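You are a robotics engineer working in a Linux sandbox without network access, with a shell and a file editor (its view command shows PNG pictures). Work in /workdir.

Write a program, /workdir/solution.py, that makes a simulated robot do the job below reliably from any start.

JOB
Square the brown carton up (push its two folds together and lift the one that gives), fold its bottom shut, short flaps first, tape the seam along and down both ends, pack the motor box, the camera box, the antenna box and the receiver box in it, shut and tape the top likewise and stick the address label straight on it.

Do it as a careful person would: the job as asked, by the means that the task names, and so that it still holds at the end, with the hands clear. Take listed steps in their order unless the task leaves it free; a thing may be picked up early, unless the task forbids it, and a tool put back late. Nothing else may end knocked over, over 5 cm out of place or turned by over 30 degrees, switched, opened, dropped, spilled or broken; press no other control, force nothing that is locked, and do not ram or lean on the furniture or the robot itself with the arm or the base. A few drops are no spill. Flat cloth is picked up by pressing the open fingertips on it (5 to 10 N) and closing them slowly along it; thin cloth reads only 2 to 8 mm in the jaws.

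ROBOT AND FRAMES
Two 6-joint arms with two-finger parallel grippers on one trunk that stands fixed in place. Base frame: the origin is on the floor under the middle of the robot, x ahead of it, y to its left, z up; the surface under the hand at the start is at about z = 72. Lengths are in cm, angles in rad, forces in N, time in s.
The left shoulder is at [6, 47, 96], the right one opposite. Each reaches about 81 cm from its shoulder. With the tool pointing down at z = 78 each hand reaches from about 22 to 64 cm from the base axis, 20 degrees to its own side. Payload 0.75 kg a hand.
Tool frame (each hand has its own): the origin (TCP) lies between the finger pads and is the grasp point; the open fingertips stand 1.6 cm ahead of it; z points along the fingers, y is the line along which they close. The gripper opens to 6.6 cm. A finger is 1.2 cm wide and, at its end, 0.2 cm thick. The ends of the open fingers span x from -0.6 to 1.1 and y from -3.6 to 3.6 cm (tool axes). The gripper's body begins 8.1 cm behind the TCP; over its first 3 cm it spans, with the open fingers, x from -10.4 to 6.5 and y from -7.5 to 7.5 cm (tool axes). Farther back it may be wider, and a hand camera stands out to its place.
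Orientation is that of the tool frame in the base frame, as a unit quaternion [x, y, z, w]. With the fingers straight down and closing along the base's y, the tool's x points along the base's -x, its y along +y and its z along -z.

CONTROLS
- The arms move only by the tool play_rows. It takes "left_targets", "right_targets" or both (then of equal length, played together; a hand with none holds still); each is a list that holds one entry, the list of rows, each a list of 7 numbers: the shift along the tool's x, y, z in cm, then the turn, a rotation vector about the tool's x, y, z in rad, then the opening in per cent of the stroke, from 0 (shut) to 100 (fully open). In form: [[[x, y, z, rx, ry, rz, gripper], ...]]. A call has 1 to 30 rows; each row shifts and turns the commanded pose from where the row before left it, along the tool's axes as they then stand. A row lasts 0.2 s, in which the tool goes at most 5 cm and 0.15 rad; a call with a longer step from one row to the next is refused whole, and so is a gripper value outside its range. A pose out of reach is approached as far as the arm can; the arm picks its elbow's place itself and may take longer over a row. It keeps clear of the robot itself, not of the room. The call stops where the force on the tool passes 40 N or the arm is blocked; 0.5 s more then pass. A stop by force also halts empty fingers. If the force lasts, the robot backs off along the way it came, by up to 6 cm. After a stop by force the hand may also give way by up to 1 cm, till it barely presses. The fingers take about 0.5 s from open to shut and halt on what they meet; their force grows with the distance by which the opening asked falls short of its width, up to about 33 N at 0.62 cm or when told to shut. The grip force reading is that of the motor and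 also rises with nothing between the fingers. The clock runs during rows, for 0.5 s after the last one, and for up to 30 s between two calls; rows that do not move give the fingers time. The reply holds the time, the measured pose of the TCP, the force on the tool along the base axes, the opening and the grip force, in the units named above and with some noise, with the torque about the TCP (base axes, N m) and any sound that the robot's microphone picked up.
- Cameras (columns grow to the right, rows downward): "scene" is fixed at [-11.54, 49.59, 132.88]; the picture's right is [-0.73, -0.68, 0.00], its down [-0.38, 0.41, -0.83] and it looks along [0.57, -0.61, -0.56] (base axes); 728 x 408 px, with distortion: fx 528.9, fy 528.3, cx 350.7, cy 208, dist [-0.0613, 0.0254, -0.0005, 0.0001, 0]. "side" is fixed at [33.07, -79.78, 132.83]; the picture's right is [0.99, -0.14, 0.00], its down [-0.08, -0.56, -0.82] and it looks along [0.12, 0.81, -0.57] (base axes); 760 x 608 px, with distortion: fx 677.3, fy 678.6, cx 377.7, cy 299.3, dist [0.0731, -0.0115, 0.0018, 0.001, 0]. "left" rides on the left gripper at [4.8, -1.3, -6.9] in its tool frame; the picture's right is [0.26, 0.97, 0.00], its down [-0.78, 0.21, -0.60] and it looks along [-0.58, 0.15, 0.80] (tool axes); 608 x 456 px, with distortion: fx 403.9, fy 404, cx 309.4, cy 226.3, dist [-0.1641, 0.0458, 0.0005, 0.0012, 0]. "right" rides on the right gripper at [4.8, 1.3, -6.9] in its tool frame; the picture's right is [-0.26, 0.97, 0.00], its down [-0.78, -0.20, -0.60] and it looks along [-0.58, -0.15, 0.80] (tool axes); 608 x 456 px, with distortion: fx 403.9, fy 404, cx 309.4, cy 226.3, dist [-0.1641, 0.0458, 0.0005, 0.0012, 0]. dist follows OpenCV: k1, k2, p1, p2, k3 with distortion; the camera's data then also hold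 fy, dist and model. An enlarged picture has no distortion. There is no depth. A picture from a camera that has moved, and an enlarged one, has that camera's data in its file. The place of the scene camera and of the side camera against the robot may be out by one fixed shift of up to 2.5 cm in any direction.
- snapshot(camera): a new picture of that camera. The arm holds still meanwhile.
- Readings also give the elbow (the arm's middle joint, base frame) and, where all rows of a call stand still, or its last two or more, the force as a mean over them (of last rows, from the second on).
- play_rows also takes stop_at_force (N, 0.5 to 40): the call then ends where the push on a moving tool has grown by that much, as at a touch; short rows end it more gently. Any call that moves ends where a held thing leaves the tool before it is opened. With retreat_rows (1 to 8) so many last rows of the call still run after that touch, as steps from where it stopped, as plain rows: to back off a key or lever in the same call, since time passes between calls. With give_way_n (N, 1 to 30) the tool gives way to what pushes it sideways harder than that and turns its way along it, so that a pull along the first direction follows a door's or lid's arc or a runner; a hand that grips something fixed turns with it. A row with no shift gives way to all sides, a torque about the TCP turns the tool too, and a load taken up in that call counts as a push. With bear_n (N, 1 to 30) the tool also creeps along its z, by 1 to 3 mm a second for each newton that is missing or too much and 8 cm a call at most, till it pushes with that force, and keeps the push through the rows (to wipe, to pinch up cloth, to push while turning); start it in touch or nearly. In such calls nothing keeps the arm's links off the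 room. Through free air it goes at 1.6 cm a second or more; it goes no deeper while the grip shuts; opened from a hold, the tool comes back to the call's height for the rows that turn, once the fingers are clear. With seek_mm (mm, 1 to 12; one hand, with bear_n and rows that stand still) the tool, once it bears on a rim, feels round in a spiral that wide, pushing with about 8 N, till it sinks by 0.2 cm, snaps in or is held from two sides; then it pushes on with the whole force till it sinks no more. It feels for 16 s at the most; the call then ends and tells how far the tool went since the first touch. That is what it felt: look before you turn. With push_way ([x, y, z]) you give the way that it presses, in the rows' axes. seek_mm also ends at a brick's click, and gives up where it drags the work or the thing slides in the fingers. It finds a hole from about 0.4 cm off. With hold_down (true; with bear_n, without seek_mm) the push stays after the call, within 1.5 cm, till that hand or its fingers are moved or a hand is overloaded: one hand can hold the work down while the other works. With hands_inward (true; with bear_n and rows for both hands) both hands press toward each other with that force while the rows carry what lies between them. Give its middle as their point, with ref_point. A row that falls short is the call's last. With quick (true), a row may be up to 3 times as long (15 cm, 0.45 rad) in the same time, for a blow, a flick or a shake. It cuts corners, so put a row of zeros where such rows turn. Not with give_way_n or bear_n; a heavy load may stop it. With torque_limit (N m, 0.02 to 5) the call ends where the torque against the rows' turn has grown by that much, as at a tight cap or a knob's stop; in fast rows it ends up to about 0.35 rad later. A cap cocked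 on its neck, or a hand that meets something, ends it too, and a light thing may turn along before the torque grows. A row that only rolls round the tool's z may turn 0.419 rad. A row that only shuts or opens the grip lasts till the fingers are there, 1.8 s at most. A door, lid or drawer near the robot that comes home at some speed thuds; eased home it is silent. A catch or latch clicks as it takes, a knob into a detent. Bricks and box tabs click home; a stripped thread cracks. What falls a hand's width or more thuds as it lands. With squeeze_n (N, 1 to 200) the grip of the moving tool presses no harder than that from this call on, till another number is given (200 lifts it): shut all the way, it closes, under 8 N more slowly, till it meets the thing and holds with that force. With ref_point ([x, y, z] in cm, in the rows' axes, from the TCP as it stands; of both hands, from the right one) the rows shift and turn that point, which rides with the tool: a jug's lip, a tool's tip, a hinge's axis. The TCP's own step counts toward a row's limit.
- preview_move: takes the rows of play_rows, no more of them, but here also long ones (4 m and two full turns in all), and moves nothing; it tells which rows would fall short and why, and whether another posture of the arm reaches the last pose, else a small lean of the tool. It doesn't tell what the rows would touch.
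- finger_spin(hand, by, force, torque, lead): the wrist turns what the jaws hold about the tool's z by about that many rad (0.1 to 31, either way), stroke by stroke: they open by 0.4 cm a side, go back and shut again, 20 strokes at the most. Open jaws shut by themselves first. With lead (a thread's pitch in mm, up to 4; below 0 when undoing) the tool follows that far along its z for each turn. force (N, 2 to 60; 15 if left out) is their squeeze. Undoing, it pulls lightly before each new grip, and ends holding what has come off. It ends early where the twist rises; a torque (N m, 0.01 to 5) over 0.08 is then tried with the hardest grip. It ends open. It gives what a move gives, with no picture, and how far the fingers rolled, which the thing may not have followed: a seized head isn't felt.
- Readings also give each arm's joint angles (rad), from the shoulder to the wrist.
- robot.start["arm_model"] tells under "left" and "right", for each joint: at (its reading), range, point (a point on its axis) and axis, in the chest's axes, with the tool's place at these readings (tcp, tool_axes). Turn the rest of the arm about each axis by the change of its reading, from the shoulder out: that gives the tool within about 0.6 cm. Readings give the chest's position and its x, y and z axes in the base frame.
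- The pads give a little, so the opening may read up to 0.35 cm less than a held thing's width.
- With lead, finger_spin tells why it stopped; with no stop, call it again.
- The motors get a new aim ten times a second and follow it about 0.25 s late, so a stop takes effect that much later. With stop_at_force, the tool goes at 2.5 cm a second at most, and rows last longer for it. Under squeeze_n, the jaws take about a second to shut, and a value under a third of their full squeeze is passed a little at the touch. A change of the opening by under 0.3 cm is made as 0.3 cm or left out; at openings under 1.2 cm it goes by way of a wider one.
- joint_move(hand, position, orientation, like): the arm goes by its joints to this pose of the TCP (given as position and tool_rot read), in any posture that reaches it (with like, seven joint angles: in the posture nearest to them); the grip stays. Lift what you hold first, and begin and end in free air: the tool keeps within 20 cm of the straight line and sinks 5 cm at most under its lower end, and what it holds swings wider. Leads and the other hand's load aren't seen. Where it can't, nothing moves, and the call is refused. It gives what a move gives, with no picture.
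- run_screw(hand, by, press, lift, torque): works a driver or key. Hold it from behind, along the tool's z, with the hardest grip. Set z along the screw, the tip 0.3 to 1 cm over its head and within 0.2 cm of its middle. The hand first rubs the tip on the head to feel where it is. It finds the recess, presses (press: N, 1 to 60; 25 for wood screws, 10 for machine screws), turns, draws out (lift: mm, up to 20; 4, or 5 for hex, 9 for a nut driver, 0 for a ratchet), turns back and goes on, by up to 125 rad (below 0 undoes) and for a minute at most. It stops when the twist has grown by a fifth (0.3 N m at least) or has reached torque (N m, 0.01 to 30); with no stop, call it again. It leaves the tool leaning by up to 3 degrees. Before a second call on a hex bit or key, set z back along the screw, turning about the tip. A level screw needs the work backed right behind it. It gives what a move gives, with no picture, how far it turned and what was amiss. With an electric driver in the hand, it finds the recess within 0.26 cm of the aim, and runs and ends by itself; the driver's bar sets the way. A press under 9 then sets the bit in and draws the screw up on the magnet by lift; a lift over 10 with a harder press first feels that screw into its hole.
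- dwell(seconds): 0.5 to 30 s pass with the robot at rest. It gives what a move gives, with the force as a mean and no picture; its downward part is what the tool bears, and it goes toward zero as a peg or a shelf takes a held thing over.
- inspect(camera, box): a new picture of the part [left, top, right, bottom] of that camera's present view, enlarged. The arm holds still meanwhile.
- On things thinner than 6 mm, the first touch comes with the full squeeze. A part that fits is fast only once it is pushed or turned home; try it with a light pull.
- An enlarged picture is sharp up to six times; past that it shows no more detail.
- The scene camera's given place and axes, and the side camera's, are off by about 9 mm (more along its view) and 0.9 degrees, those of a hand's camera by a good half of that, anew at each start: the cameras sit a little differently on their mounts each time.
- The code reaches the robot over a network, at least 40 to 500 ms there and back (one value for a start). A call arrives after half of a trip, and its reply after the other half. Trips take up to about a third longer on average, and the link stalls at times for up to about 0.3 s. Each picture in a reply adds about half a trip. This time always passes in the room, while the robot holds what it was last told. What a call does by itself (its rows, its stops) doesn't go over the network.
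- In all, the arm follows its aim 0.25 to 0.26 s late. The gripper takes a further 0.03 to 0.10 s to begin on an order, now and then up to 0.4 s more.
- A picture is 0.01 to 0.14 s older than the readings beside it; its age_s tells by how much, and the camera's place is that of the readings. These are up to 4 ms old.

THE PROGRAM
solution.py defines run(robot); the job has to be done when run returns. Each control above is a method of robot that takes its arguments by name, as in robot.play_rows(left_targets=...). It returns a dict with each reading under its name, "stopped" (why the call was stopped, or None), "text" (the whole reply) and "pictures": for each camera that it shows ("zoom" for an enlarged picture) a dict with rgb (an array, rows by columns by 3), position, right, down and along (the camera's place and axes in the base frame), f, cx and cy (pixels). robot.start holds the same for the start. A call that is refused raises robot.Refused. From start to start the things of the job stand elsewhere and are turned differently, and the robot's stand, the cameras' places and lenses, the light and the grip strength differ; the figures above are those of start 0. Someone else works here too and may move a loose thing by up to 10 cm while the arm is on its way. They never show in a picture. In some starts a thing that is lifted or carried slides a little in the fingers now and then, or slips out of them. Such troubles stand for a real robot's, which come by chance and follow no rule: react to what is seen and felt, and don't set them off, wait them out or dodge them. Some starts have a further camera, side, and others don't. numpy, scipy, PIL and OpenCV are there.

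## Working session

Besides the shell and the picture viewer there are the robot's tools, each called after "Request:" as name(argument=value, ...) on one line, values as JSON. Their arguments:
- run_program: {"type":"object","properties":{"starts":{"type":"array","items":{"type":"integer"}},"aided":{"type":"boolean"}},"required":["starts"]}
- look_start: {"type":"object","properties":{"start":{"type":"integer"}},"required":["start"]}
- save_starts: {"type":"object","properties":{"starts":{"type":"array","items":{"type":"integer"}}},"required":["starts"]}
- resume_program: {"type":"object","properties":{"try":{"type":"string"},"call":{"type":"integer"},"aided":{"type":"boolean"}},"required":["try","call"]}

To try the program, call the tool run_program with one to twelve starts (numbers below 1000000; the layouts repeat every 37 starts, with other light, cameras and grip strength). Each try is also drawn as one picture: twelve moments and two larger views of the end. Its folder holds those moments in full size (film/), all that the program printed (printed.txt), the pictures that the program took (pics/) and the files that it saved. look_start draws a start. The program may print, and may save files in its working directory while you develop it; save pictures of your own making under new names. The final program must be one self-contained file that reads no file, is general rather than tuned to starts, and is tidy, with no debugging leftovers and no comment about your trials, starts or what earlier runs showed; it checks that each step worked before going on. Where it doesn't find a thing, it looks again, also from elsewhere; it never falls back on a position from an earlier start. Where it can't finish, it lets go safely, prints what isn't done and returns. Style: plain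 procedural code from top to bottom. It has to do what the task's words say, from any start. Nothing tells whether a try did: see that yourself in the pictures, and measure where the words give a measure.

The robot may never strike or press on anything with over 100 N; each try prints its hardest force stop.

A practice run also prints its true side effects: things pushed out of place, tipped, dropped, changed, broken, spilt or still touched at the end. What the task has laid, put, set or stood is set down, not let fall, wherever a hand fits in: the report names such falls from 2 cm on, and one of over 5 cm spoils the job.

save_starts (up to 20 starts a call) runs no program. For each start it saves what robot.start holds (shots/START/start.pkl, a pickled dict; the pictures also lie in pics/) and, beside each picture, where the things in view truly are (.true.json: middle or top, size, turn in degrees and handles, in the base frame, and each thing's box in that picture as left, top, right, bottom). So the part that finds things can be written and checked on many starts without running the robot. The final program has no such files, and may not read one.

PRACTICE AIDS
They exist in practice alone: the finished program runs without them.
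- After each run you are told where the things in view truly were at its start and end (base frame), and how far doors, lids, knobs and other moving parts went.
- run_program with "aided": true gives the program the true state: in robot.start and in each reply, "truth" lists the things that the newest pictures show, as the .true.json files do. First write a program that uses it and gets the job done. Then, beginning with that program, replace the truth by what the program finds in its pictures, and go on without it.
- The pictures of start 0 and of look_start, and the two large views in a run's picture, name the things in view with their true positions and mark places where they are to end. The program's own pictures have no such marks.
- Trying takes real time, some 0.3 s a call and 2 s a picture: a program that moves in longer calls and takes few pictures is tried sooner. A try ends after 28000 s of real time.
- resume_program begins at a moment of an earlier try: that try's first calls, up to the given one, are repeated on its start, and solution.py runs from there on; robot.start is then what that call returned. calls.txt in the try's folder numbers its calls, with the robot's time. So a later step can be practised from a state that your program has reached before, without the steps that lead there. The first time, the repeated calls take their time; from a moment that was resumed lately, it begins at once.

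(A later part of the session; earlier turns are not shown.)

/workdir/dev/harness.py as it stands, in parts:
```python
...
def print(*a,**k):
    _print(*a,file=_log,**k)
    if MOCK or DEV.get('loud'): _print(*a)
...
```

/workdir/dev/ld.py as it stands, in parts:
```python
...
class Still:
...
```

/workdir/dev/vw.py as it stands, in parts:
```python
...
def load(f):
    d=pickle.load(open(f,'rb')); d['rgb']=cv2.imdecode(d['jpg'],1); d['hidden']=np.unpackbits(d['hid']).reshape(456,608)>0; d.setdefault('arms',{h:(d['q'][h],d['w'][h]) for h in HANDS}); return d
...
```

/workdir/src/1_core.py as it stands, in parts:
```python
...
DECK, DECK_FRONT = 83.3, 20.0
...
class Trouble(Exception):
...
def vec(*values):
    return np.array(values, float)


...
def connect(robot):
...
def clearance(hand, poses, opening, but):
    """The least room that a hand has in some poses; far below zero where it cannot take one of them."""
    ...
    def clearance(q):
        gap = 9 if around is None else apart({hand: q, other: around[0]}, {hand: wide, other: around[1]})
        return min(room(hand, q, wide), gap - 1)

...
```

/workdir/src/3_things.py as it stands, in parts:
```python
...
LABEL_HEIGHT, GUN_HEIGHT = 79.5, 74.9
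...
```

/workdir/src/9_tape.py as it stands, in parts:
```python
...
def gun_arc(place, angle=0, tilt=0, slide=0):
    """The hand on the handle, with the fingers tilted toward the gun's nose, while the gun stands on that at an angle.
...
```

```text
truly, parts that move: brown carton front bottom flap turns from 90 (shut) to 0 (open) degrees: 0 at the start, 0 to 90.6 on the way, 90 at the end; brown carton left bottom flap turns from 90 (shut) to 0 (open) degrees: 0 at the start, 0 to 172 on the way, 89.7 at the end; brown carton left wall turns from 90 (shut) to 0 (open) degrees: 2 at the start, 2 to 135 on the way, 89.1 at the end; brown carton back bottom flap turns from 90 (shut) to 0 (open) degrees: 0 at the start, 0 to 90.6 on the way, 90 at the end; brown carton back wall turns from 90 (shut) to 0 (open) degrees: 178 at the start, 45 to 178 on the way, 90.9 at the end; brown carton left top flap turns from 90 (shut) to 0 (open) degrees: 0 at the start, 0 to 172 on the way, 94.5 at the end; brown carton front top flap turns from 90 (shut) to 0 (open) degrees: 0 at the start, -66.5 to 90.6 on the way, 90.3 at the end; brown carton right bottom flap turns from 90 (shut) to 0 (open) degrees: -0 at the start, -0 to 172 on the way, 89.7 at the end
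open up: stopped in row 5 (right hand): the force on the tool passed its limit at 43 N (the readings are from after the stop); the commanded pose is now the measured one

start 1035: the program ran to its end; ended at 1603 s after 702 calls; force stops 0; side effects: none; picture: runs/153_start1035/film.png
truly, at the start (base frame, cm): brown carton middle [35.0, -15.6, 72.2], turned -68.0 degrees; motor box middle [29.2, 15.6, 74.0], turned 11.0 degrees; brown carton inside top [30.8, -17.3, 79.8], turned -68.0 degrees; camera box middle [29.1, 6.1, 73.8], turned 116.0 degrees; antenna box middle [42.5, 16.9, 73.4], turned -114.0 degrees; receiver box middle [50.0, 4.0, 73.2], turned -169.0 degrees; address label middle [52.5, 18.4, 79.5], turned -86.0 degrees; brown carton left wall middle [33.7, -12.4, 72.8], turned to 2.0 degrees (shut 90.0, open 0.0); brown carton left bottom flap middle [25.8, -15.5, 72.8], turned to 0.0 degrees (shut 90.0, open 0.0); brown carton front bottom flap middle [26.7, -18.9, 72.2], turned to 0.0 degrees (shut 90.0, open 0.0); brown carton left top flap middle [41.6, -9.2, 72.8], turned to 0.0 degrees (shut 90.0, open 0.0); brown carton front top flap middle [43.2, -12.4, 72.2], turned to 0.0 degrees (shut 90.0, open 0.0); brown carton back wall middle [40.5, -29.6, 73.1], turned to 178.0 degrees (shut 90.0, open 0.0); brown carton back bottom flap middle [32.2, -32.8, 73.1], turned to 0.0 degrees (shut 90.0, open 0.0); brown carton back top flap middle [48.7, -26.3, 73.1], turned to 0.0 degrees (shut 90.0, open 0.0); label feeder middle [56.3, 18.7, 75.7], turned -86.0 degrees
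truly, at the end (base frame, cm): brown carton middle [43.8, -12.0, 77.2], turned -85.0 degrees; motor box middle [40.1, -10.7, 74.6], turned -178.0 degrees; brown carton inside top [36.2, -12.6, 72.8], turned -85.0 degrees; camera box middle [33.1, -11.5, 74.4], turned -86.0 degrees; antenna box middle [40.7, -18.2, 74.1], turned 91.0 degrees; receiver box middle [34.8, -18.3, 73.9], turned 96.0 degrees; address label middle [32.3, -11.9, 82.5], turned -176.0 degrees; brown carton right top flap middle [36.8, -20.1, 81.8], turned to 92.4 degrees (shut 90.0, open 0.0); brown carton right wall middle [37.1, -23.9, 77.2], turned to 89.1 degrees (shut 90.0, open 0.0); brown carton back top flap middle [32.4, -13.2, 82.3], turned to 90.5 degrees (shut 90.0, open 0.0); brown carton front top flap middle [40.0, -12.3, 82.3], turned to 90.4 degrees (shut 90.0, open 0.0); brown carton back wall middle [28.5, -13.5, 77.2], turned to 90.9 degrees (shut 90.0, open 0.0); brown carton left top flap middle [35.6, -5.4, 81.5], turned to 96.5 degrees (shut 90.0, open 0.0); red tape gun middle [56.1, -54.6, 74.9], turned 1.0 degrees; label feeder middle [56.3, 18.7, 75.7], turned -86.0 degrees; brown carton back bottom flap middle [32.4, -13.2, 72.2], turned to 90.0 degrees (shut 90.0, open 0.0)
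truly, parts that move: brown carton left wall turns from 90 (shut) to 0 (open) degrees: 2 at the start, 2 to 135 on the way, 89.1 at the end; brown carton left bottom flap turns from 90 (shut) to 0 (open) degrees: 0 at the start, 0 to 172 on the way, 89.7 at the end; brown carton front bottom flap turns from 90 (shut) to 0 (open) degrees: 0 at the start, 0 to 90.6 on the way, 90 at the end; brown carton left top flap turns from 90 (shut) to 0 (open) degrees: 0 at the start, 0 to 172 on the way, 96.5 at the end; brown carton front top flap turns from 90 (shut) to 0 (open) degrees: 0 at the start, -67.3 to 90.7 on the way, 90.4 at the end; brown carton back wall turns from 90 (shut) to 0 (open) degrees: 178 at the start, 45 to 178 on the way, 90.9 at the end; brown carton back bottom flap turns from 90 (shut) to 0 (open) degrees: 0 at the start, 0 to 90.6 on the way, 90 at the end; brown carton back top flap turns from 90 (shut) to 0 (open) degrees: 0 at the start, -69.9 to 90.6 on the way, 90.5 at the end

start 1039: the program ran to its end; ended at 1417 s after 631 calls; force stops 1, the hardest at 40 N; side effects: none; picture: runs/153_start1039/film.png
truly, at the start (base frame, cm): brown carton middle [35.5, -13.5, 72.2], turned -95.0 degrees; motor box middle [30.8, 10.7, 74.0], turned 15.0 degrees; brown carton inside top [31.1, -13.1, 79.8], turned -95.0 degrees; camera box middle [51.9, 1.7, 73.8], turned -99.0 degrees; antenna box middle [41.3, 14.1, 73.4], turned 163.0 degrees; receiver box middle [42.1, 3.7, 73.2], turned 32.0 degrees; address label middle [53.4, 19.4, 79.5], turned -91.0 degrees; brown carton back top flap middle [43.1, -29.2, 73.1], turned to 0.0 degrees (shut 90.0, open 0.0); brown carton right top flap middle [42.4, -32.6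, 72.4], turned to -0.0 degrees (shut 90.0, open 0.0); brown carton back wall middle [34.2, -28.4, 73.1], turned to 178.0 degrees (shut 90.0, open 0.0); label feeder middle [57.2, 19.3, 75.7], turned -91.0 degrees; brown carton right wall middle [33.9, -31.9, 72.4], turned to 2.0 degrees (shut 90.0, open 0.0); brown carton front top flap middle [44.4, -14.2, 72.2], turned to 0.0 degrees (shut 90.0, open 0.0); brown carton left top flap middle [44.3, -10.7, 72.8], turned to 0.0 degrees (shut 90.0, open 0.0); brown carton left wall middle [35.8, -10.0, 72.8], turned to 2.0 degrees (shut 90.0, open 0.0); brown carton back bottom flap middle [25.4, -27.6, 73.1], turned to 0.0 degrees (shut 90.0, open 0.0)
truly, at the end (base frame, cm): brown carton middle [30.4, -12.6, 77.2], turned 90.0 degrees; motor box middle [34.3, -14.7, 74.6], turned -1.0 degrees; brown carton inside top [38.1, -12.6, 72.8], turned 90.0 degrees; camera box middle [41.8, -14.6, 74.4], turned 88.0 degrees; antenna box middle [34.5, -6.4, 74.1], turned -97.0 degrees; receiver box middle [41.2, -6.5, 73.9], turned -92.0 degrees; address label middle [53.4, 19.4, 79.5], turned -91.0 degrees; brown carton right top flap middle [38.2, -5.1, 81.7], turned to 92.5 degrees (shut 90.0, open 0.0); brown carton right wall middle [38.1, -1.3, 77.2], turned to 89.2 degrees (shut 90.0, open 0.0); brown carton back top flap middle [42.0, -12.4, 82.3], turned to 90.4 degrees (shut 90.0, open 0.0); brown carton front top flap middle [34.3, -12.6, 82.3], turned to 90.5 degrees (shut 90.0, open 0.0); brown carton right bottom flap middle [38.2, -5.1, 72.5], turned to 89.7 degrees (shut 90.0, open 0.0); brown carton back wall middle [45.8, -12.4, 77.2], turned to 90.8 degrees (shut 90.0, open 0.0); brown carton left top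 flap middle [38.1, -19.9, 81.7], turned to 93.9 degrees (shut 90.0, open 0.0); brown carton back bottom flap middle [42.0, -12.4, 72.2], turned to 90.0 degrees (shut 90.0, open 0.0); brown carton front bottom flap middle [34.3, -12.6, 72.2], turned to 90.0 degrees (shut 90.0, open 0.0)
truly, parts that move: brown carton back top flap turns from 90 (shut) to 0 (open) degrees: 0 at the start, -74.6 to 90.5 on the way, 90.4 at the end; brown carton right top flap turns from 90 (shut) to 0 (open) degrees: -0 at the start, -1.5 to 147.1 on the way, 92.5 at the end; brown carton back wall turns from 90 (shut) to 0 (open) degrees: 178 at the start, 45 to 178 on the way, 90.8 at the end; brown carton right wall turns from 90 (shut) to 0 (open) degrees: 2 at the start, 2 to 135 on the way, 89.2 at the end; brown carton front top flap turns from 90 (shut) to 0 (open) degrees: 0 at the start, -67.6 to 90.5 on the way, 90.5 at the end; brown carton left top flap turns from 90 (shut) to 0 (open) degrees: 0 at the start, 0 to 172 on the way, 93.9 at the end; brown carton left wall turns from 90 (shut) to 0 (open) degrees: 2 at the start, 2 to 135 on the way, 89.3 at the end; brown carton back bottom flap turns from 90 (shut) to 0 (open) degrees: 0 at the start, 0 to 90.7 on the way, 90 at the end
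park box: the antenna box is no longer where it was
park box: a straight move leaves the arm's reach
open up: stopped in row 7 (right hand): the force on the tool passed its limit at 40 N (the readings are from after the stop); the commanded pose is now the measured one
put gun back: stopped in row 7 (right hand): the held thing left the tool; the commanded pose is now the measured one
put gun back: the tape gun is no longer where it was
put gun back: the tape gun is not to be seen
put gun back: the tape gun is not to be seen
tape half: the tape gun is not to be seen
tape half: the tape gun is not to be seen
tape half: the tape gun is not to be seen
tape half: the tape gun is not to be seen
Stopped, because the tape gun is not to be seen. Not done: taping the top, sticking the label on.

start 1043: the program ran to its end; ended at 1459 s after 659 calls; force stops 0; side effects: none; picture: runs/153_start1043/film.png
truly, at the start (base frame, cm): brown carton middle [40.9, -16.4, 72.2], turned -96.0 degrees; motor box middle [34.8, 14.1, 74.0], turned -10.0 degrees; brown carton inside top [36.4, -16.0, 79.8], turned -96.0 degrees; camera box middle [32.8, 5.4, 73.8], turned -105.0 degrees; antenna box middle [41.9, 11.6, 73.4], turned -84.0 degrees; receiver box middle [43.7, 1.4, 73.2], turned 127.0 degrees; address label middle [53.3, 11.5, 79.5], turned -90.0 degrees; brown carton back bottom flap middle [30.4, -30.4, 73.1], turned to 0.0 degrees (shut 90.0, open 0.0); brown carton back wall middle [39.2, -31.3, 73.1], turned to 178.0 degrees (shut 90.0, open 0.0); brown carton front bottom flap middle [32.0, -15.5, 72.2], turned to 0.0 degrees (shut 90.0, open 0.0); brown carton left bottom flap middle [32.8, -12.0, 72.8], turned to 0.0 degrees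 (shut 90.0, open 0.0); brown carton left wall middle [41.3, -13.0, 72.8], turned to 2.0 degrees (shut 90.0, open 0.0); label feeder middle [57.1, 11.5, 75.7], turned -90.0 degrees; brown carton right bottom flap middle [30.4, -33.9, 72.4], turned to -0.0 degrees (shut 90.0, open 0.0); brown carton right wall middle [38.9, -34.9, 72.4], turned to 2.0 degrees (shut 90.0, open 0.0); brown carton back top flap middle [48.1, -32.3, 73.1], turned to 0.0 degrees (shut 90.0, open 0.0)
truly, at the end (base frame, cm): brown carton middle [44.4, -9.7, 77.2], turned -88.0 degrees; motor box middle [39.8, -8.0, 74.6], turned -90.0 degrees; brown carton inside top [36.8, -10.0, 72.8], turned -88.0 degrees; camera box middle [32.8, -8.8, 74.3], turned 95.0 degrees; antenna box middle [40.7, -15.3, 74.1], turned -90.0 degrees; receiver box middle [34.5, -15.6, 73.9], turned 93.0 degrees; address label middle [33.2, -8.8, 82.5], turned 180.0 degrees; brown carton right top flap middle [37.0, -17.4, 81.8], turned to 91.7 degrees (shut 90.0, open 0.0); brown carton right wall middle [37.1, -21.2, 77.2], turned to 89.4 degrees (shut 90.0, open 0.0); red tape gun middle [47.8, -50.9, 74.9], turned 17.0 degrees; brown carton back top flap middle [32.9, -10.2, 82.3], turned to 90.4 degrees (shut 90.0, open 0.0); brown carton front top flap middle [40.6, -9.8, 82.3], turned to 90.4 degrees (shut 90.0, open 0.0); brown carton back wall middle [29.1, -10.4, 77.2], turned to 90.6 degrees (shut 90.0, open 0.0)
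truly, parts that move: brown carton back bottom flap turns from 90 (shut) to 0 (open) degrees: 0 at the start, 0 to 90.7 on the way, 90 at the end; brown carton back wall turns from 90 (shut) to 0 (open) degrees: 178 at the start, 45 to 178 on the way, 90.6 at the end; brown carton front bottom flap turns from 90 (shut) to 0 (open) degrees: 0 at the start, 0 to 90.7 on the way, 90 at the end; brown carton left bottom flap turns from 90 (shut) to 0 (open) degrees: 0 at the start, 0 to 172 on the way, 89.7 at the end; brown carton left wall turns from 90 (shut) to 0 (open) degrees: 2 at the start, 2 to 135 on the way, 89.4 at the end; brown carton right bottom flap turns from 90 (shut) to 0 (open) degrees: -0 at the start, -0 to 172 on the way, 89.7 at the end; brown carton right wall turns from 90 (shut) to 0 (open) degrees: 2 at the start, 2 to 135 on the way, 89.4 at the end; brown carton back top flap turns from 90 (shut) to 0 (open) degrees: 0 at the start, -67.2 to 90.6 on the way, 90.4 at the end

start 1049: the program ran to its end; ended at 1587 s after 697 calls; force stops 0; side effects: none; picture: runs/153_start1049/film.png
truly, at the start (base frame, cm): brown carton middle [38.0, -11.2, 72.2], turned -99.0 degrees; motor box middle [28.7, 18.3, 74.0], turned 4.0 degrees; brown carton inside top [33.6, -10.5, 79.8], turned -99.0 degrees; camera box middle [30.1, 6.7, 73.8], turned -94.0 degrees; antenna box middle [41.7, 20.6, 73.4], turned 79.0 degrees; receiver box middle [38.6, 7.9, 73.2], turned 145.0 degrees; address label middle [49.5, 16.0, 79.5], turned -81.0 degrees; label feeder middle [53.3, 16.6, 75.7], turned -81.0 degrees; brown carton back wall middle [35.6, -26.0, 73.1], turned to 178.0 degrees (shut 90.0, open 0.0); brown carton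 left wall middle [38.5, -7.8, 72.8], turned to 2.0 degrees (shut 90.0, open 0.0); brown carton front top flap middle [46.8, -12.6, 72.2], turned to 0.0 degrees (shut 90.0, open 0.0); brown carton back top flap middle [44.4, -27.4, 73.1], turned to 0.0 degrees (shut 90.0, open 0.0); brown carton left top flap middle [46.9, -9.1, 72.8], turned to 0.0 degrees (shut 90.0, open 0.0); brown carton front bottom flap middle [29.2, -9.8, 72.2], turned to 0.0 degrees (shut 90.0, open 0.0); brown carton back bottom flap middle [26.9, -24.6, 73.1], turned to 0.0 degrees (shut 90.0, open 0.0); brown carton left bottom flap middle [30.1, -6.4, 72.8], turned to 0.0 degrees (shut 90.0, open 0.0)
truly, at the end (base frame, cm): brown carton middle [43.9, -13.5, 77.2], turned -86.0 degrees; motor box middle [40.2, -12.3, 74.6], turned -91.0 degrees; brown carton inside top [36.2, -14.1, 72.8], turned -86.0 degrees; camera box middle [33.1, -13.0, 74.4], turned 93.0 degrees; antenna box middle [39.7, -20.2, 74.1], turned 92.0 degrees; receiver box middle [33.4, -20.1, 73.9], turned -87.0 degrees; address label middle [32.9, -13.5, 82.5], turned -175.0 degrees; brown carton right top flap middle [36.7, -21.5, 81.7], turned to 92.7 degrees (shut 90.0, open 0.0); brown carton right wall middle [37.1, -25.3, 77.2], turned to 89.0 degrees (shut 90.0, open 0.0); brown carton back top flap middle [32.4, -14.6, 82.3], turned to 90.5 degrees (shut 90.0, open 0.0); red tape gun middle [47.7, -46.9, 74.9], turned 15.0 degrees; brown carton front top flap middle [40.1, -13.8, 82.3], turned to 90.5 degrees (shut 90.0, open 0.0); brown carton right bottom flap middle [36.7, -21.5, 72.5], turned to 89.7 degrees (shut 90.0, open 0.0); brown carton back wall middle [28.6, -14.9, 77.2], turned to 91.0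 degrees (shut 90.0, open 0.0); brown carton left top flap middle [35.8, -6.8, 81.5], turned to 96.4 degrees (shut 90.0, open 0.0); label feeder middle [53.3, 16.6, 75.7], turned -80.0 degrees
truly, parts that move: brown carton back wall turns from 90 (shut) to 0 (open) degrees: 178 at the start, 45 to 178 on the way, 91 at the end; brown carton left wall turns from 90 (shut) to 0 (open) degrees: 2 at the start, 2 to 135 on the way, 89 at the end; brown carton front top flap turns from 90 (shut) to 0 (open) degrees: 0 at the start, -67.8 to 90.7 on the way, 90.5 at the end; brown carton back top flap turns from 90 (shut) to 0 (open) degrees: 0 at the start, -72.5 to 90.6 on the way, 90.5 at the end; brown carton left top flap turns from 90 (shut) to 0 (open) degrees: 0 at the start, 0 to 172 on the way, 96.4 at the end; brown carton front bottom flap turns from 90 (shut) to 0 (open) degrees: 0 at the start, 0 to 90.9 on the way, 90 at the end; brown carton back bottom flap turns from 90 (shut) to 0 (open) degrees: 0 at the start, 0 to 90.8 on the way, 90 at the end; brown carton left bottom flap turns from 90 (shut) to 0 (open) degrees: 0 at the start, 0 to 172 on the way, 89.7 at the end
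tape half: the tape does not run along the seam and down the end

start 1050: the program ran to its end; ended at 1449 s after 695 calls; force stops 0; side effects: none; picture: runs/153_start1050/film.png
truly, at the start (base frame, cm): brown carton middle [36.4, -13.9, 72.2], turned -98.0 degrees; motor box middle [29.5, 13.0, 74.0], turned 132.0 degrees; brown carton inside top [32.0, -13.3, 79.8], turned -98.0 degrees; camera box middle [42.1, 15.5, 73.8], turned 46.0 degrees; antenna box middle [37.9, 3.9, 73.4], turned -167.0 degrees; receiver box middle [53.8, -0.4, 73.2], turned -163.0 degrees; address label middle [53.2, 16.1, 79.5], turned -100.0 degrees; brown carton left wall middle [36.9, -10.4, 72.8], turned to 2.0 degrees (shut 90.0, open 0.0); brown carton left bottom flap middle [28.5, -9.2, 72.8], turned to 0.0 degrees (shut 90.0, open 0.0); brown carton front bottom flap middle [27.6, -12.7, 72.2], turned to 0.0 degrees (shut 90.0, open 0.0); brown carton left top flap middle [45.3, -11.6, 72.8], turned to 0.0 degrees (shut 90.0, open 0.0); brown carton front top flap middle [45.2, -15.1, 72.2], turned to 0.0 degrees (shut 90.0, open 0.0); brown carton back wall middle [34.3, -28.7, 73.1], turned to 178.0 degrees (shut 90.0, open 0.0); brown carton back bottom flap middle [25.5, -27.5, 73.1], turned to 0.0 degrees (shut 90.0, open 0.0); brown carton back top flap middle [43.1, -30.0, 73.1], turned to 0.0 degrees (shut 90.0, open 0.0); brown carton right wall middle [33.8, -32.2, 72.4], turned to 2.0 degrees (shut 90.0, open 0.0)
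truly, at the end (base frame, cm): brown carton middle [46.8, -12.2, 77.2], turned -89.0 degrees; motor box middle [43.3, -10.9, 74.5], turned -1.0 degrees; brown carton inside top [39.1, -12.4, 72.8], turned -89.0 degrees; camera box middle [35.9, -11.6, 74.3], turned 91.0 degrees; antenna box middle [42.9, -18.3, 74.1], turned -89.0 degrees; address label middle [35.5, -11.7, 82.5], turned -177.0 degrees; brown carton right top flap middle [39.3, -19.9, 81.8], turned to 92.4 degrees (shut 90.0, open 0.0); brown carton right wall middle [39.4, -23.7, 77.2], turned to 89.0 degrees (shut 90.0, open 0.0); red tape gun middle [48.0, -46.0, 74.9], turned 16.0 degrees; brown carton back top flap middle [35.3, -12.7, 82.3], turned to 90.5 degrees (shut 90.0, open 0.0); brown carton front top flap middle [43.0, -12.3, 82.3], turned to 90.5 degrees (shut 90.0, open 0.0); brown carton back wall middle [31.5, -12.8, 77.2], turned to 91.0 degrees (shut 90.0, open 0.0); brown carton left top flap middle [39.0, -5.1, 81.5], turned to 96.0 degrees (shut 90.0, open 0.0); brown carton back bottom flap middle [35.3, -12.7, 72.2], turned to 90.0 degrees (shut 90.0, open 0.0)
truly, parts that move: brown carton left wall turns from 90 (shut) to 0 (open) degrees: 2 at the start, 2 to 135 on the way, 89 at the end; brown carton left bottom flap turns from 90 (shut) to 0 (open) degrees: 0 at the start, 0 to 172 on the way, 89.7 at the end; brown carton front bottom flap turns from 90 (shut) to 0 (open) degrees: 0 at the start, 0 to 90.9 on the way, 90 at the end; brown carton left top flap turns from 90 (shut) to 0 (open) degrees: 0 at the start, 0 to 172 on the way, 96 at the end; brown carton front top flap turns from 90 (shut) to 0 (open) degrees: 0 at the start, -65.3 to 90.7 on the way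, 90.5 at the end; brown carton back wall turns from 90 (shut) to 0 (open) degrees: 178 at the start, 45 to 178 on the way, 91 at the end; brown carton back bottom flap turns from 90 (shut) to 0 (open) degrees: 0 at the start, 0 to 91 on the way, 90 at the end; brown carton back top flap turns from 90 (shut) to 0 (open) degrees: 0 at the start, -68.5 to 90.6 on the way, 90.5 at the end
tape half: the tape does not run along the seam and down the end

start 1057: the program ran to its end; ended at 1691 s after 752 calls; force stops 0; side effects: none; picture: runs/153_start1057/film.png
truly, at the start (base frame, cm): brown carton middle [38.9, -20.4, 72.2], turned -91.0 degrees; motor box middle [49.1, 8.8, 74.0], turned -63.0 degrees; brown carton inside top [34.5, -20.3, 79.8], turned -91.0 degrees; camera box middle [33.3, 1.4, 73.8], turned -22.0 degrees; antenna box middle [49.3, -2.2, 73.4], turned 86.0 degrees; receiver box middle [41.0, -2.5, 73.2], turned -82.0 degrees; address label middle [57.7, 4.6, 79.5], turned -74.0 degrees; brown carton left wall middle [39.0, -16.8, 72.8], turned to 2.0 degrees (shut 90.0, open 0.0); brown carton left bottom flap middle [30.5, -16.7, 72.8], turned to 0.0 degrees (shut 90.0, open 0.0); brown carton front bottom flap middle [30.0, -20.2, 72.2], turned to 0.0 degrees (shut 90.0, open 0.0); brown carton back wall middle [38.7, -35.3, 73.1], turned to 178.0 degrees (shut 90.0, open 0.0); brown carton back bottom flap middle [29.8, -35.2, 73.1], turned to 0.0 degrees (shut 90.0, open 0.0); brown carton left top flap middle [47.5, -17.0, 72.8], turned to 0.0 degrees (shut 90.0, open 0.0); brown carton front top flap middle [47.8, -20.5, 72.2], turned to 0.0 degrees (shut 90.0, open 0.0); brown carton back top flap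 middle [47.6, -35.5, 73.1], turned to 0.0 degrees (shut 90.0, open 0.0); label feeder middle [61.4, 5.7, 75.7], turned -74.0 degrees
truly, at the end (base frame, cm): brown carton middle [47.3, -16.3, 77.2], turned -89.0 degrees; motor box middle [43.4, -15.4, 74.5], turned 3.0 degrees; brown carton inside top [39.7, -16.5, 72.8], turned -89.0 degrees; camera box middle [35.7, -16.4, 74.2], turned -87.0 degrees; antenna box middle [44.2, -22.7, 74.1], turned -88.0 degrees; receiver box middle [37.7, -22.4, 73.9], turned 92.0 degrees; address label middle [35.7, -16.0, 82.5], turned -179.0 degrees; brown carton right top flap middle [39.8, -24.1, 81.8], turned to 92.2 degrees (shut 90.0, open 0.0); brown carton right wall middle [39.9, -27.9, 77.2], turned to 88.8 degrees (shut 90.0, open 0.0); brown carton back top flap middle [35.8, -16.9, 82.3], turned to 90.5 degrees (shut 90.0, open 0.0); brown carton front top flap middle [43.5, -16.4, 82.3], turned to 90.4 degrees (shut 90.0, open 0.0); brown carton back wall middle [32.0, -17.0, 77.2], turned to 91.2 degrees (shut 90.0, open 0.0); brown carton left top flap middle [39.5, -9.3, 81.5], turned to 96.3 degrees (shut 90.0, open 0.0); brown carton back bottom flap middle [35.8, -16.9, 72.2], turned to 90.0 degrees (shut 90.0, open 0.0); brown carton front bottom flap middle [43.5, -16.4, 72.2], turned to 90.0 degrees (shut 90.0, open 0.0)
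truly, parts that move: brown carton left wall turns from 90 (shut) to 0 (open) degrees: 2 at the start, 2 to 135 on the way, 88.8 at the end; brown carton left bottom flap turns from 90 (shut) to 0 (open) degrees: 0 at the start, 0 to 172 on the way, 89.7 at the end; brown carton front bottom flap turns from 90 (shut) to 0 (open) degrees: 0 at the start, 0 to 90.7 on the way, 90 at the end; brown carton back wall turns from 90 (shut) to 0 (open) degrees: 178 at the start, 45 to 178 on the way, 91.2 at the end; brown carton back bottom flap turns from 90 (shut) to 0 (open) degrees: 0 at the start, 0 to 90.9 on the way, 90 at the end; brown carton left top flap turns from 90 (shut) to 0 (open) degrees: 0 at the start, 0 to 172 on the way, 96.3 at the end; brown carton front top flap turns from 90 (shut) to 0 (open) degrees: 0 at the start, -62.7 to 90.7 on the way, 90.4 at the end; brown carton back top flap turns from 90 (shut) to 0 (open) degrees: 0 at the start, -71.2 to 90.7 on the way, 90.5 at the end
park box: the motor box is no longer where it was
tape half: the tape does not run along the seam and down the end
tape half: the tape does not run along the seam and down the end
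```

```bash
cd /workdir; python3 - <<'P'
import cv2,glob,numpy as np
rows=[]
for s in (1030,1033,1039):
    d=f'runs/153_start{s}'
    fs=sorted(glob.glob(d+'/pics/*right.png'),key=lambda f:int(f.split('/')[-1].split('_')[0]))
    print(s,[f.split('/')[-1].split('_')[0] for f in fs[-34:]])
    L=open(d+'/calls.txt').read().split('\n'); print(len(L), sorted(glob.glob(d+'/film/*'))[-1])
    f=cv2.imread(d+'/film.png')[600:1000]; rows.append(f)
cv2.imwrite('dev/o.png',np.vstack(rows))
P
```

```text
1030 ['125', '145', '160', '175', '178', '192', '202', '211', '215', '220', '222', '233', '260', '263', '278', '290', '297', '299', '310', '330', '333', '345', '354', '356', '359', '361', '366', '372', '376', '382', '390', '392', '394', '398']
357 runs/153_start1030/film/11_755s.png
1033 ['388', '405', '409', '412', '415', '417', '433', '437', '439', '442', '459', '464', '466', '468', '483', '488', '501', '510', '521', '524', '532', '534', '547', '572', '575', '577', '582', '587', '597', '607', '613', '620', '626', '634']
581 runs/153_start1033/film/11_1249s.png
1039 ['469', '471', '473', '490', '495', '497', '499', '515', '521', '533', '543', '553', '556', '564', '566', '577', '600', '602', '604', '609', '611', '613', '619', '621', '625', '636', '644', '646', '655', '663', '665', '673', '681', '683']
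632 runs/153_start1039/film/11_1417s.png
```

View /workdir/dev/o.png

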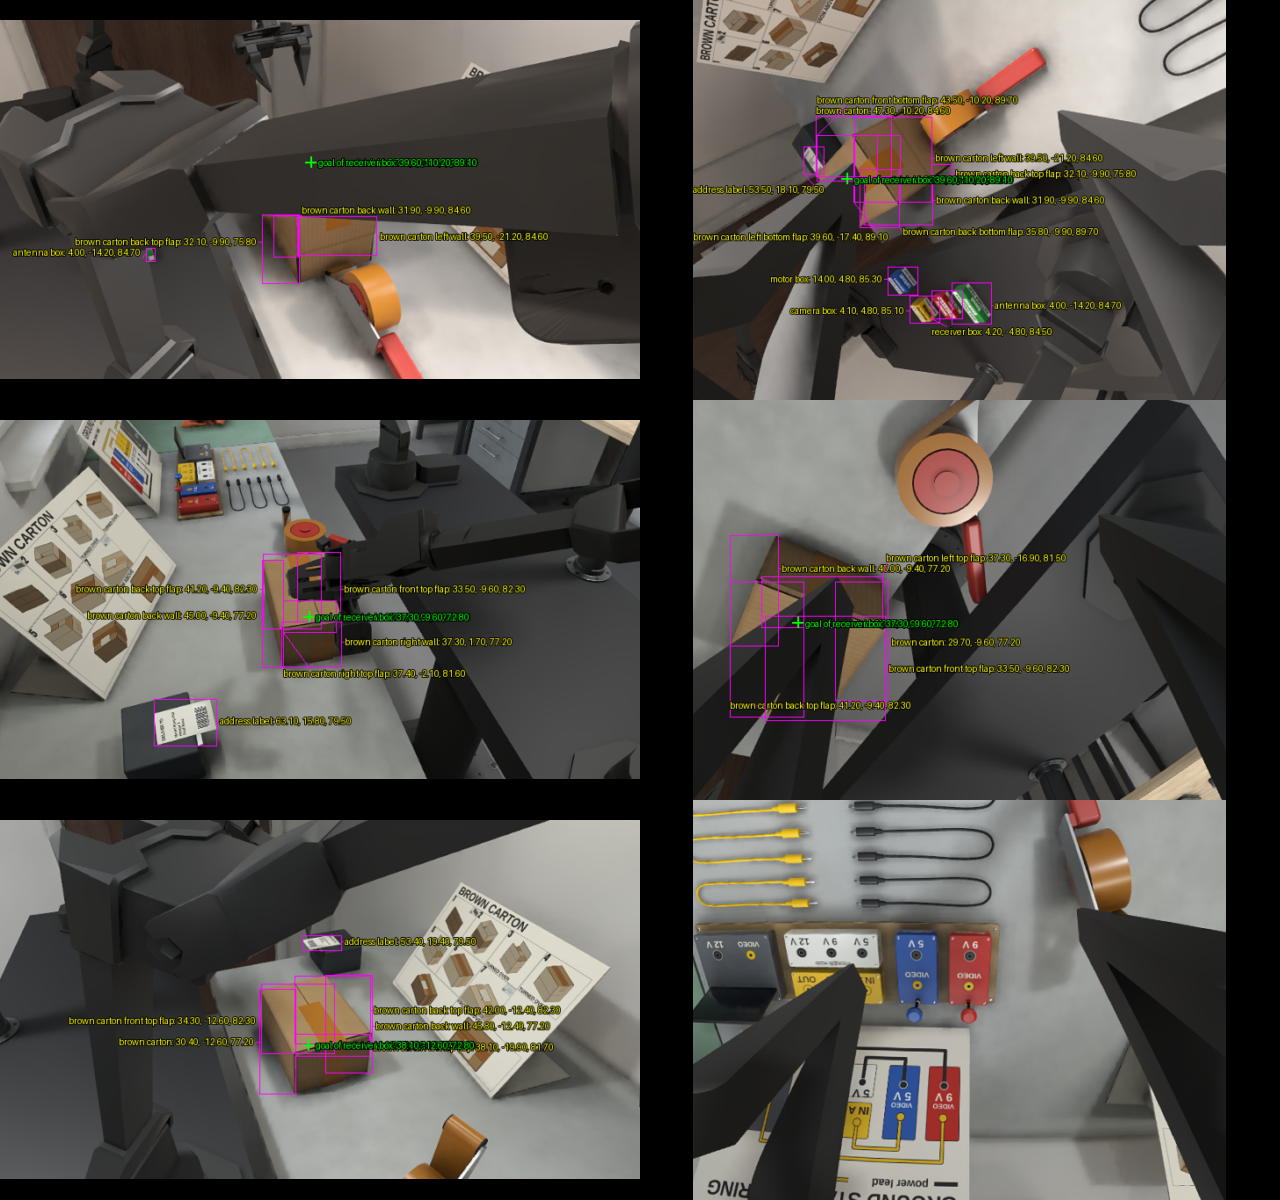

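```bash
cd /workdir; cat > dev/t51.py <<'P'
r=pickle.load(open('/workdir/shots/1020/start.pkl','rb')); connect(Still(r))
print(DECK,DECK_FRONT)
for x,y in((46,-48),(38,-38),(30,-35),(40,-58)):
  for up in(1,-1):
    a=[];b=[]
    for yaw in range(-180,180,20):
        p=(vec(x,y,GUN_HEIGHT),yaw,up); tip,tool=gun_arc(p); P=[(tip+k*Z,tool) for k in(0,3,7)]
        a.append('#' if clearance('right',P,4.5,())>-1 else '.'); b.append('#' if clearance('right',P+[gun_arc(p,k,k/7) for k in range(10,91,10)],4.5,())>-1 else '.')
    print(x,y,up,''.join(a),''.join(b))
P
dev/ex t51.py; sed -n 1,60p src/1_core.py | grep -n "LIMIT\|RANGE\|LOW\|HIGH"; grep -n "^def at\b\|^def at(" -A6 src/1_core.py; grep -n "^def go" -A22 src/1_core.py; grep -n "^def release\|^def squeeze\|^def busy\|^def lift_off" -A9 src/*.py | cut -d- -f3- | head -60; grep -n "gun" src/1_core.py src/5_boxes.py src/7_turn.py src/8_flaps.py src/9a_pack.py src/9b_label.py; grep -n "left the tool\|note_loss" -B3 -A6 src/1_core.py
```

```text
83.3 20.0
46 -48 1 .################# .#################
46 -48 -1 #########.######## #########.########
38 -38 1 #.################ #.################
38 -38 -1 ##########.####### ##########.#######
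30 -35 1 #..####..#.####### #..####..#.#######
30 -35 -1 ########.#..###### ########.#..######
40 -58 1 #################. #################.
40 -58 -1 ########.######### ########.#########
26:LOWEST = np.array([-1.5, -1.815, 0.035, -3.054, -1.833, -3.054])
27:HIGHEST = np.array([1.8, 1.222, 3.107, 3.054, 2.199, 3.054])
392:def at(tip=None, tool=None, opening=None, push=None):
393-    """A target; what is left out stays as it is."""
394-    return tip, tool, opening, push
395-
396-
397-def move(*stages, speed=3.0, swing=0.11):
398-    """Go straight through stages, each a target for one or both hands, at so many cm and rad a row."""
416:def go(hand, *target, speed=3.0, swing=0.11, **named):
417-    move({hand: at(*target, **named)}, speed=speed, swing=swing)
418-
419-
420-def shift(hand, by, **named):
421-    go(hand, aim(hand)[0] + by, **named)
422-
423-
424-def grip(hand, opening, rows=3):
425-    move(*[{hand: at(opening=opening)}] * rows)
426-
427-
428-def squeeze(hand, force):
429-    """Shut a hand, and from now on grip with no more than a force."""
430-    play({hand: [(ARM[hand]["q"], 0, ARM[hand]["push"])] * 6}, squeeze_n=force)
431-
432-
433-def release(hand, opening):
434-    ARM[hand].update(load=None, holds=None, point=NONE)
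435-    grip(hand, opening)
436-
437-
438-def learn(hand):
src/1_core.py:205:def busy(hand):
    return ARM[hand]["load"] is not None or ARM[hand]["push"].any()


def connect(robot):
    LINK.update(robot=robot, reply=robot.start)
    WORLD["table"] = [block((0, 0, TABLE - 20), np.eye(3), (400, 400, 40))]
    WORLD["deck"] = [block((DECK_FRONT - 25, 0, DECK - 10), np.eye(3), (50, 130, 20))]
    for hand in HANDS:
        ARM[hand] = dict(offset=np.zeros(6), mount=np.zeros(6), bias=np.zeros(6), friction=FRICTION.copy(), trails=[],

src/1_core.py:428:def squeeze(hand, force):
    """Shut a hand, and from now on grip with no more than a force."""
    play({hand: [(ARM[hand]["q"], 0, ARM[hand]["push"])] * 6}, squeeze_n=force)


src/1_core.py:433:def release(hand, opening):
    ARM[hand].update(load=None, holds=None, point=NONE)
    grip(hand, opening)


def learn(hand):
    """Update the model of how far each joint trails its command, from a move in free air."""
    arm = ARM[hand]
    trail = lag(hand) + arm["bias"] + arm["friction"] * arm["way"]
    arm["trails"] = arm["trails"][-39:] + [(arm["way"].copy(), trail)]

src/8_flaps.py:68:def lift_off(hand, by):
    tip = aim(hand)[0]
    move({hand: at(tip + 0.5 * Z, push=NONE)}, {hand: at(tip + by)}, speed=2)


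def fold_flaps():
    """Fold the short flaps and then the long ones, till the pictures show all four folded."""
    for _ in range(6):
        middle, u = centre_carton(*FLAPS)
        near, right, far, left = (JOB["carton"][flap] for flap in FLAPS)
```

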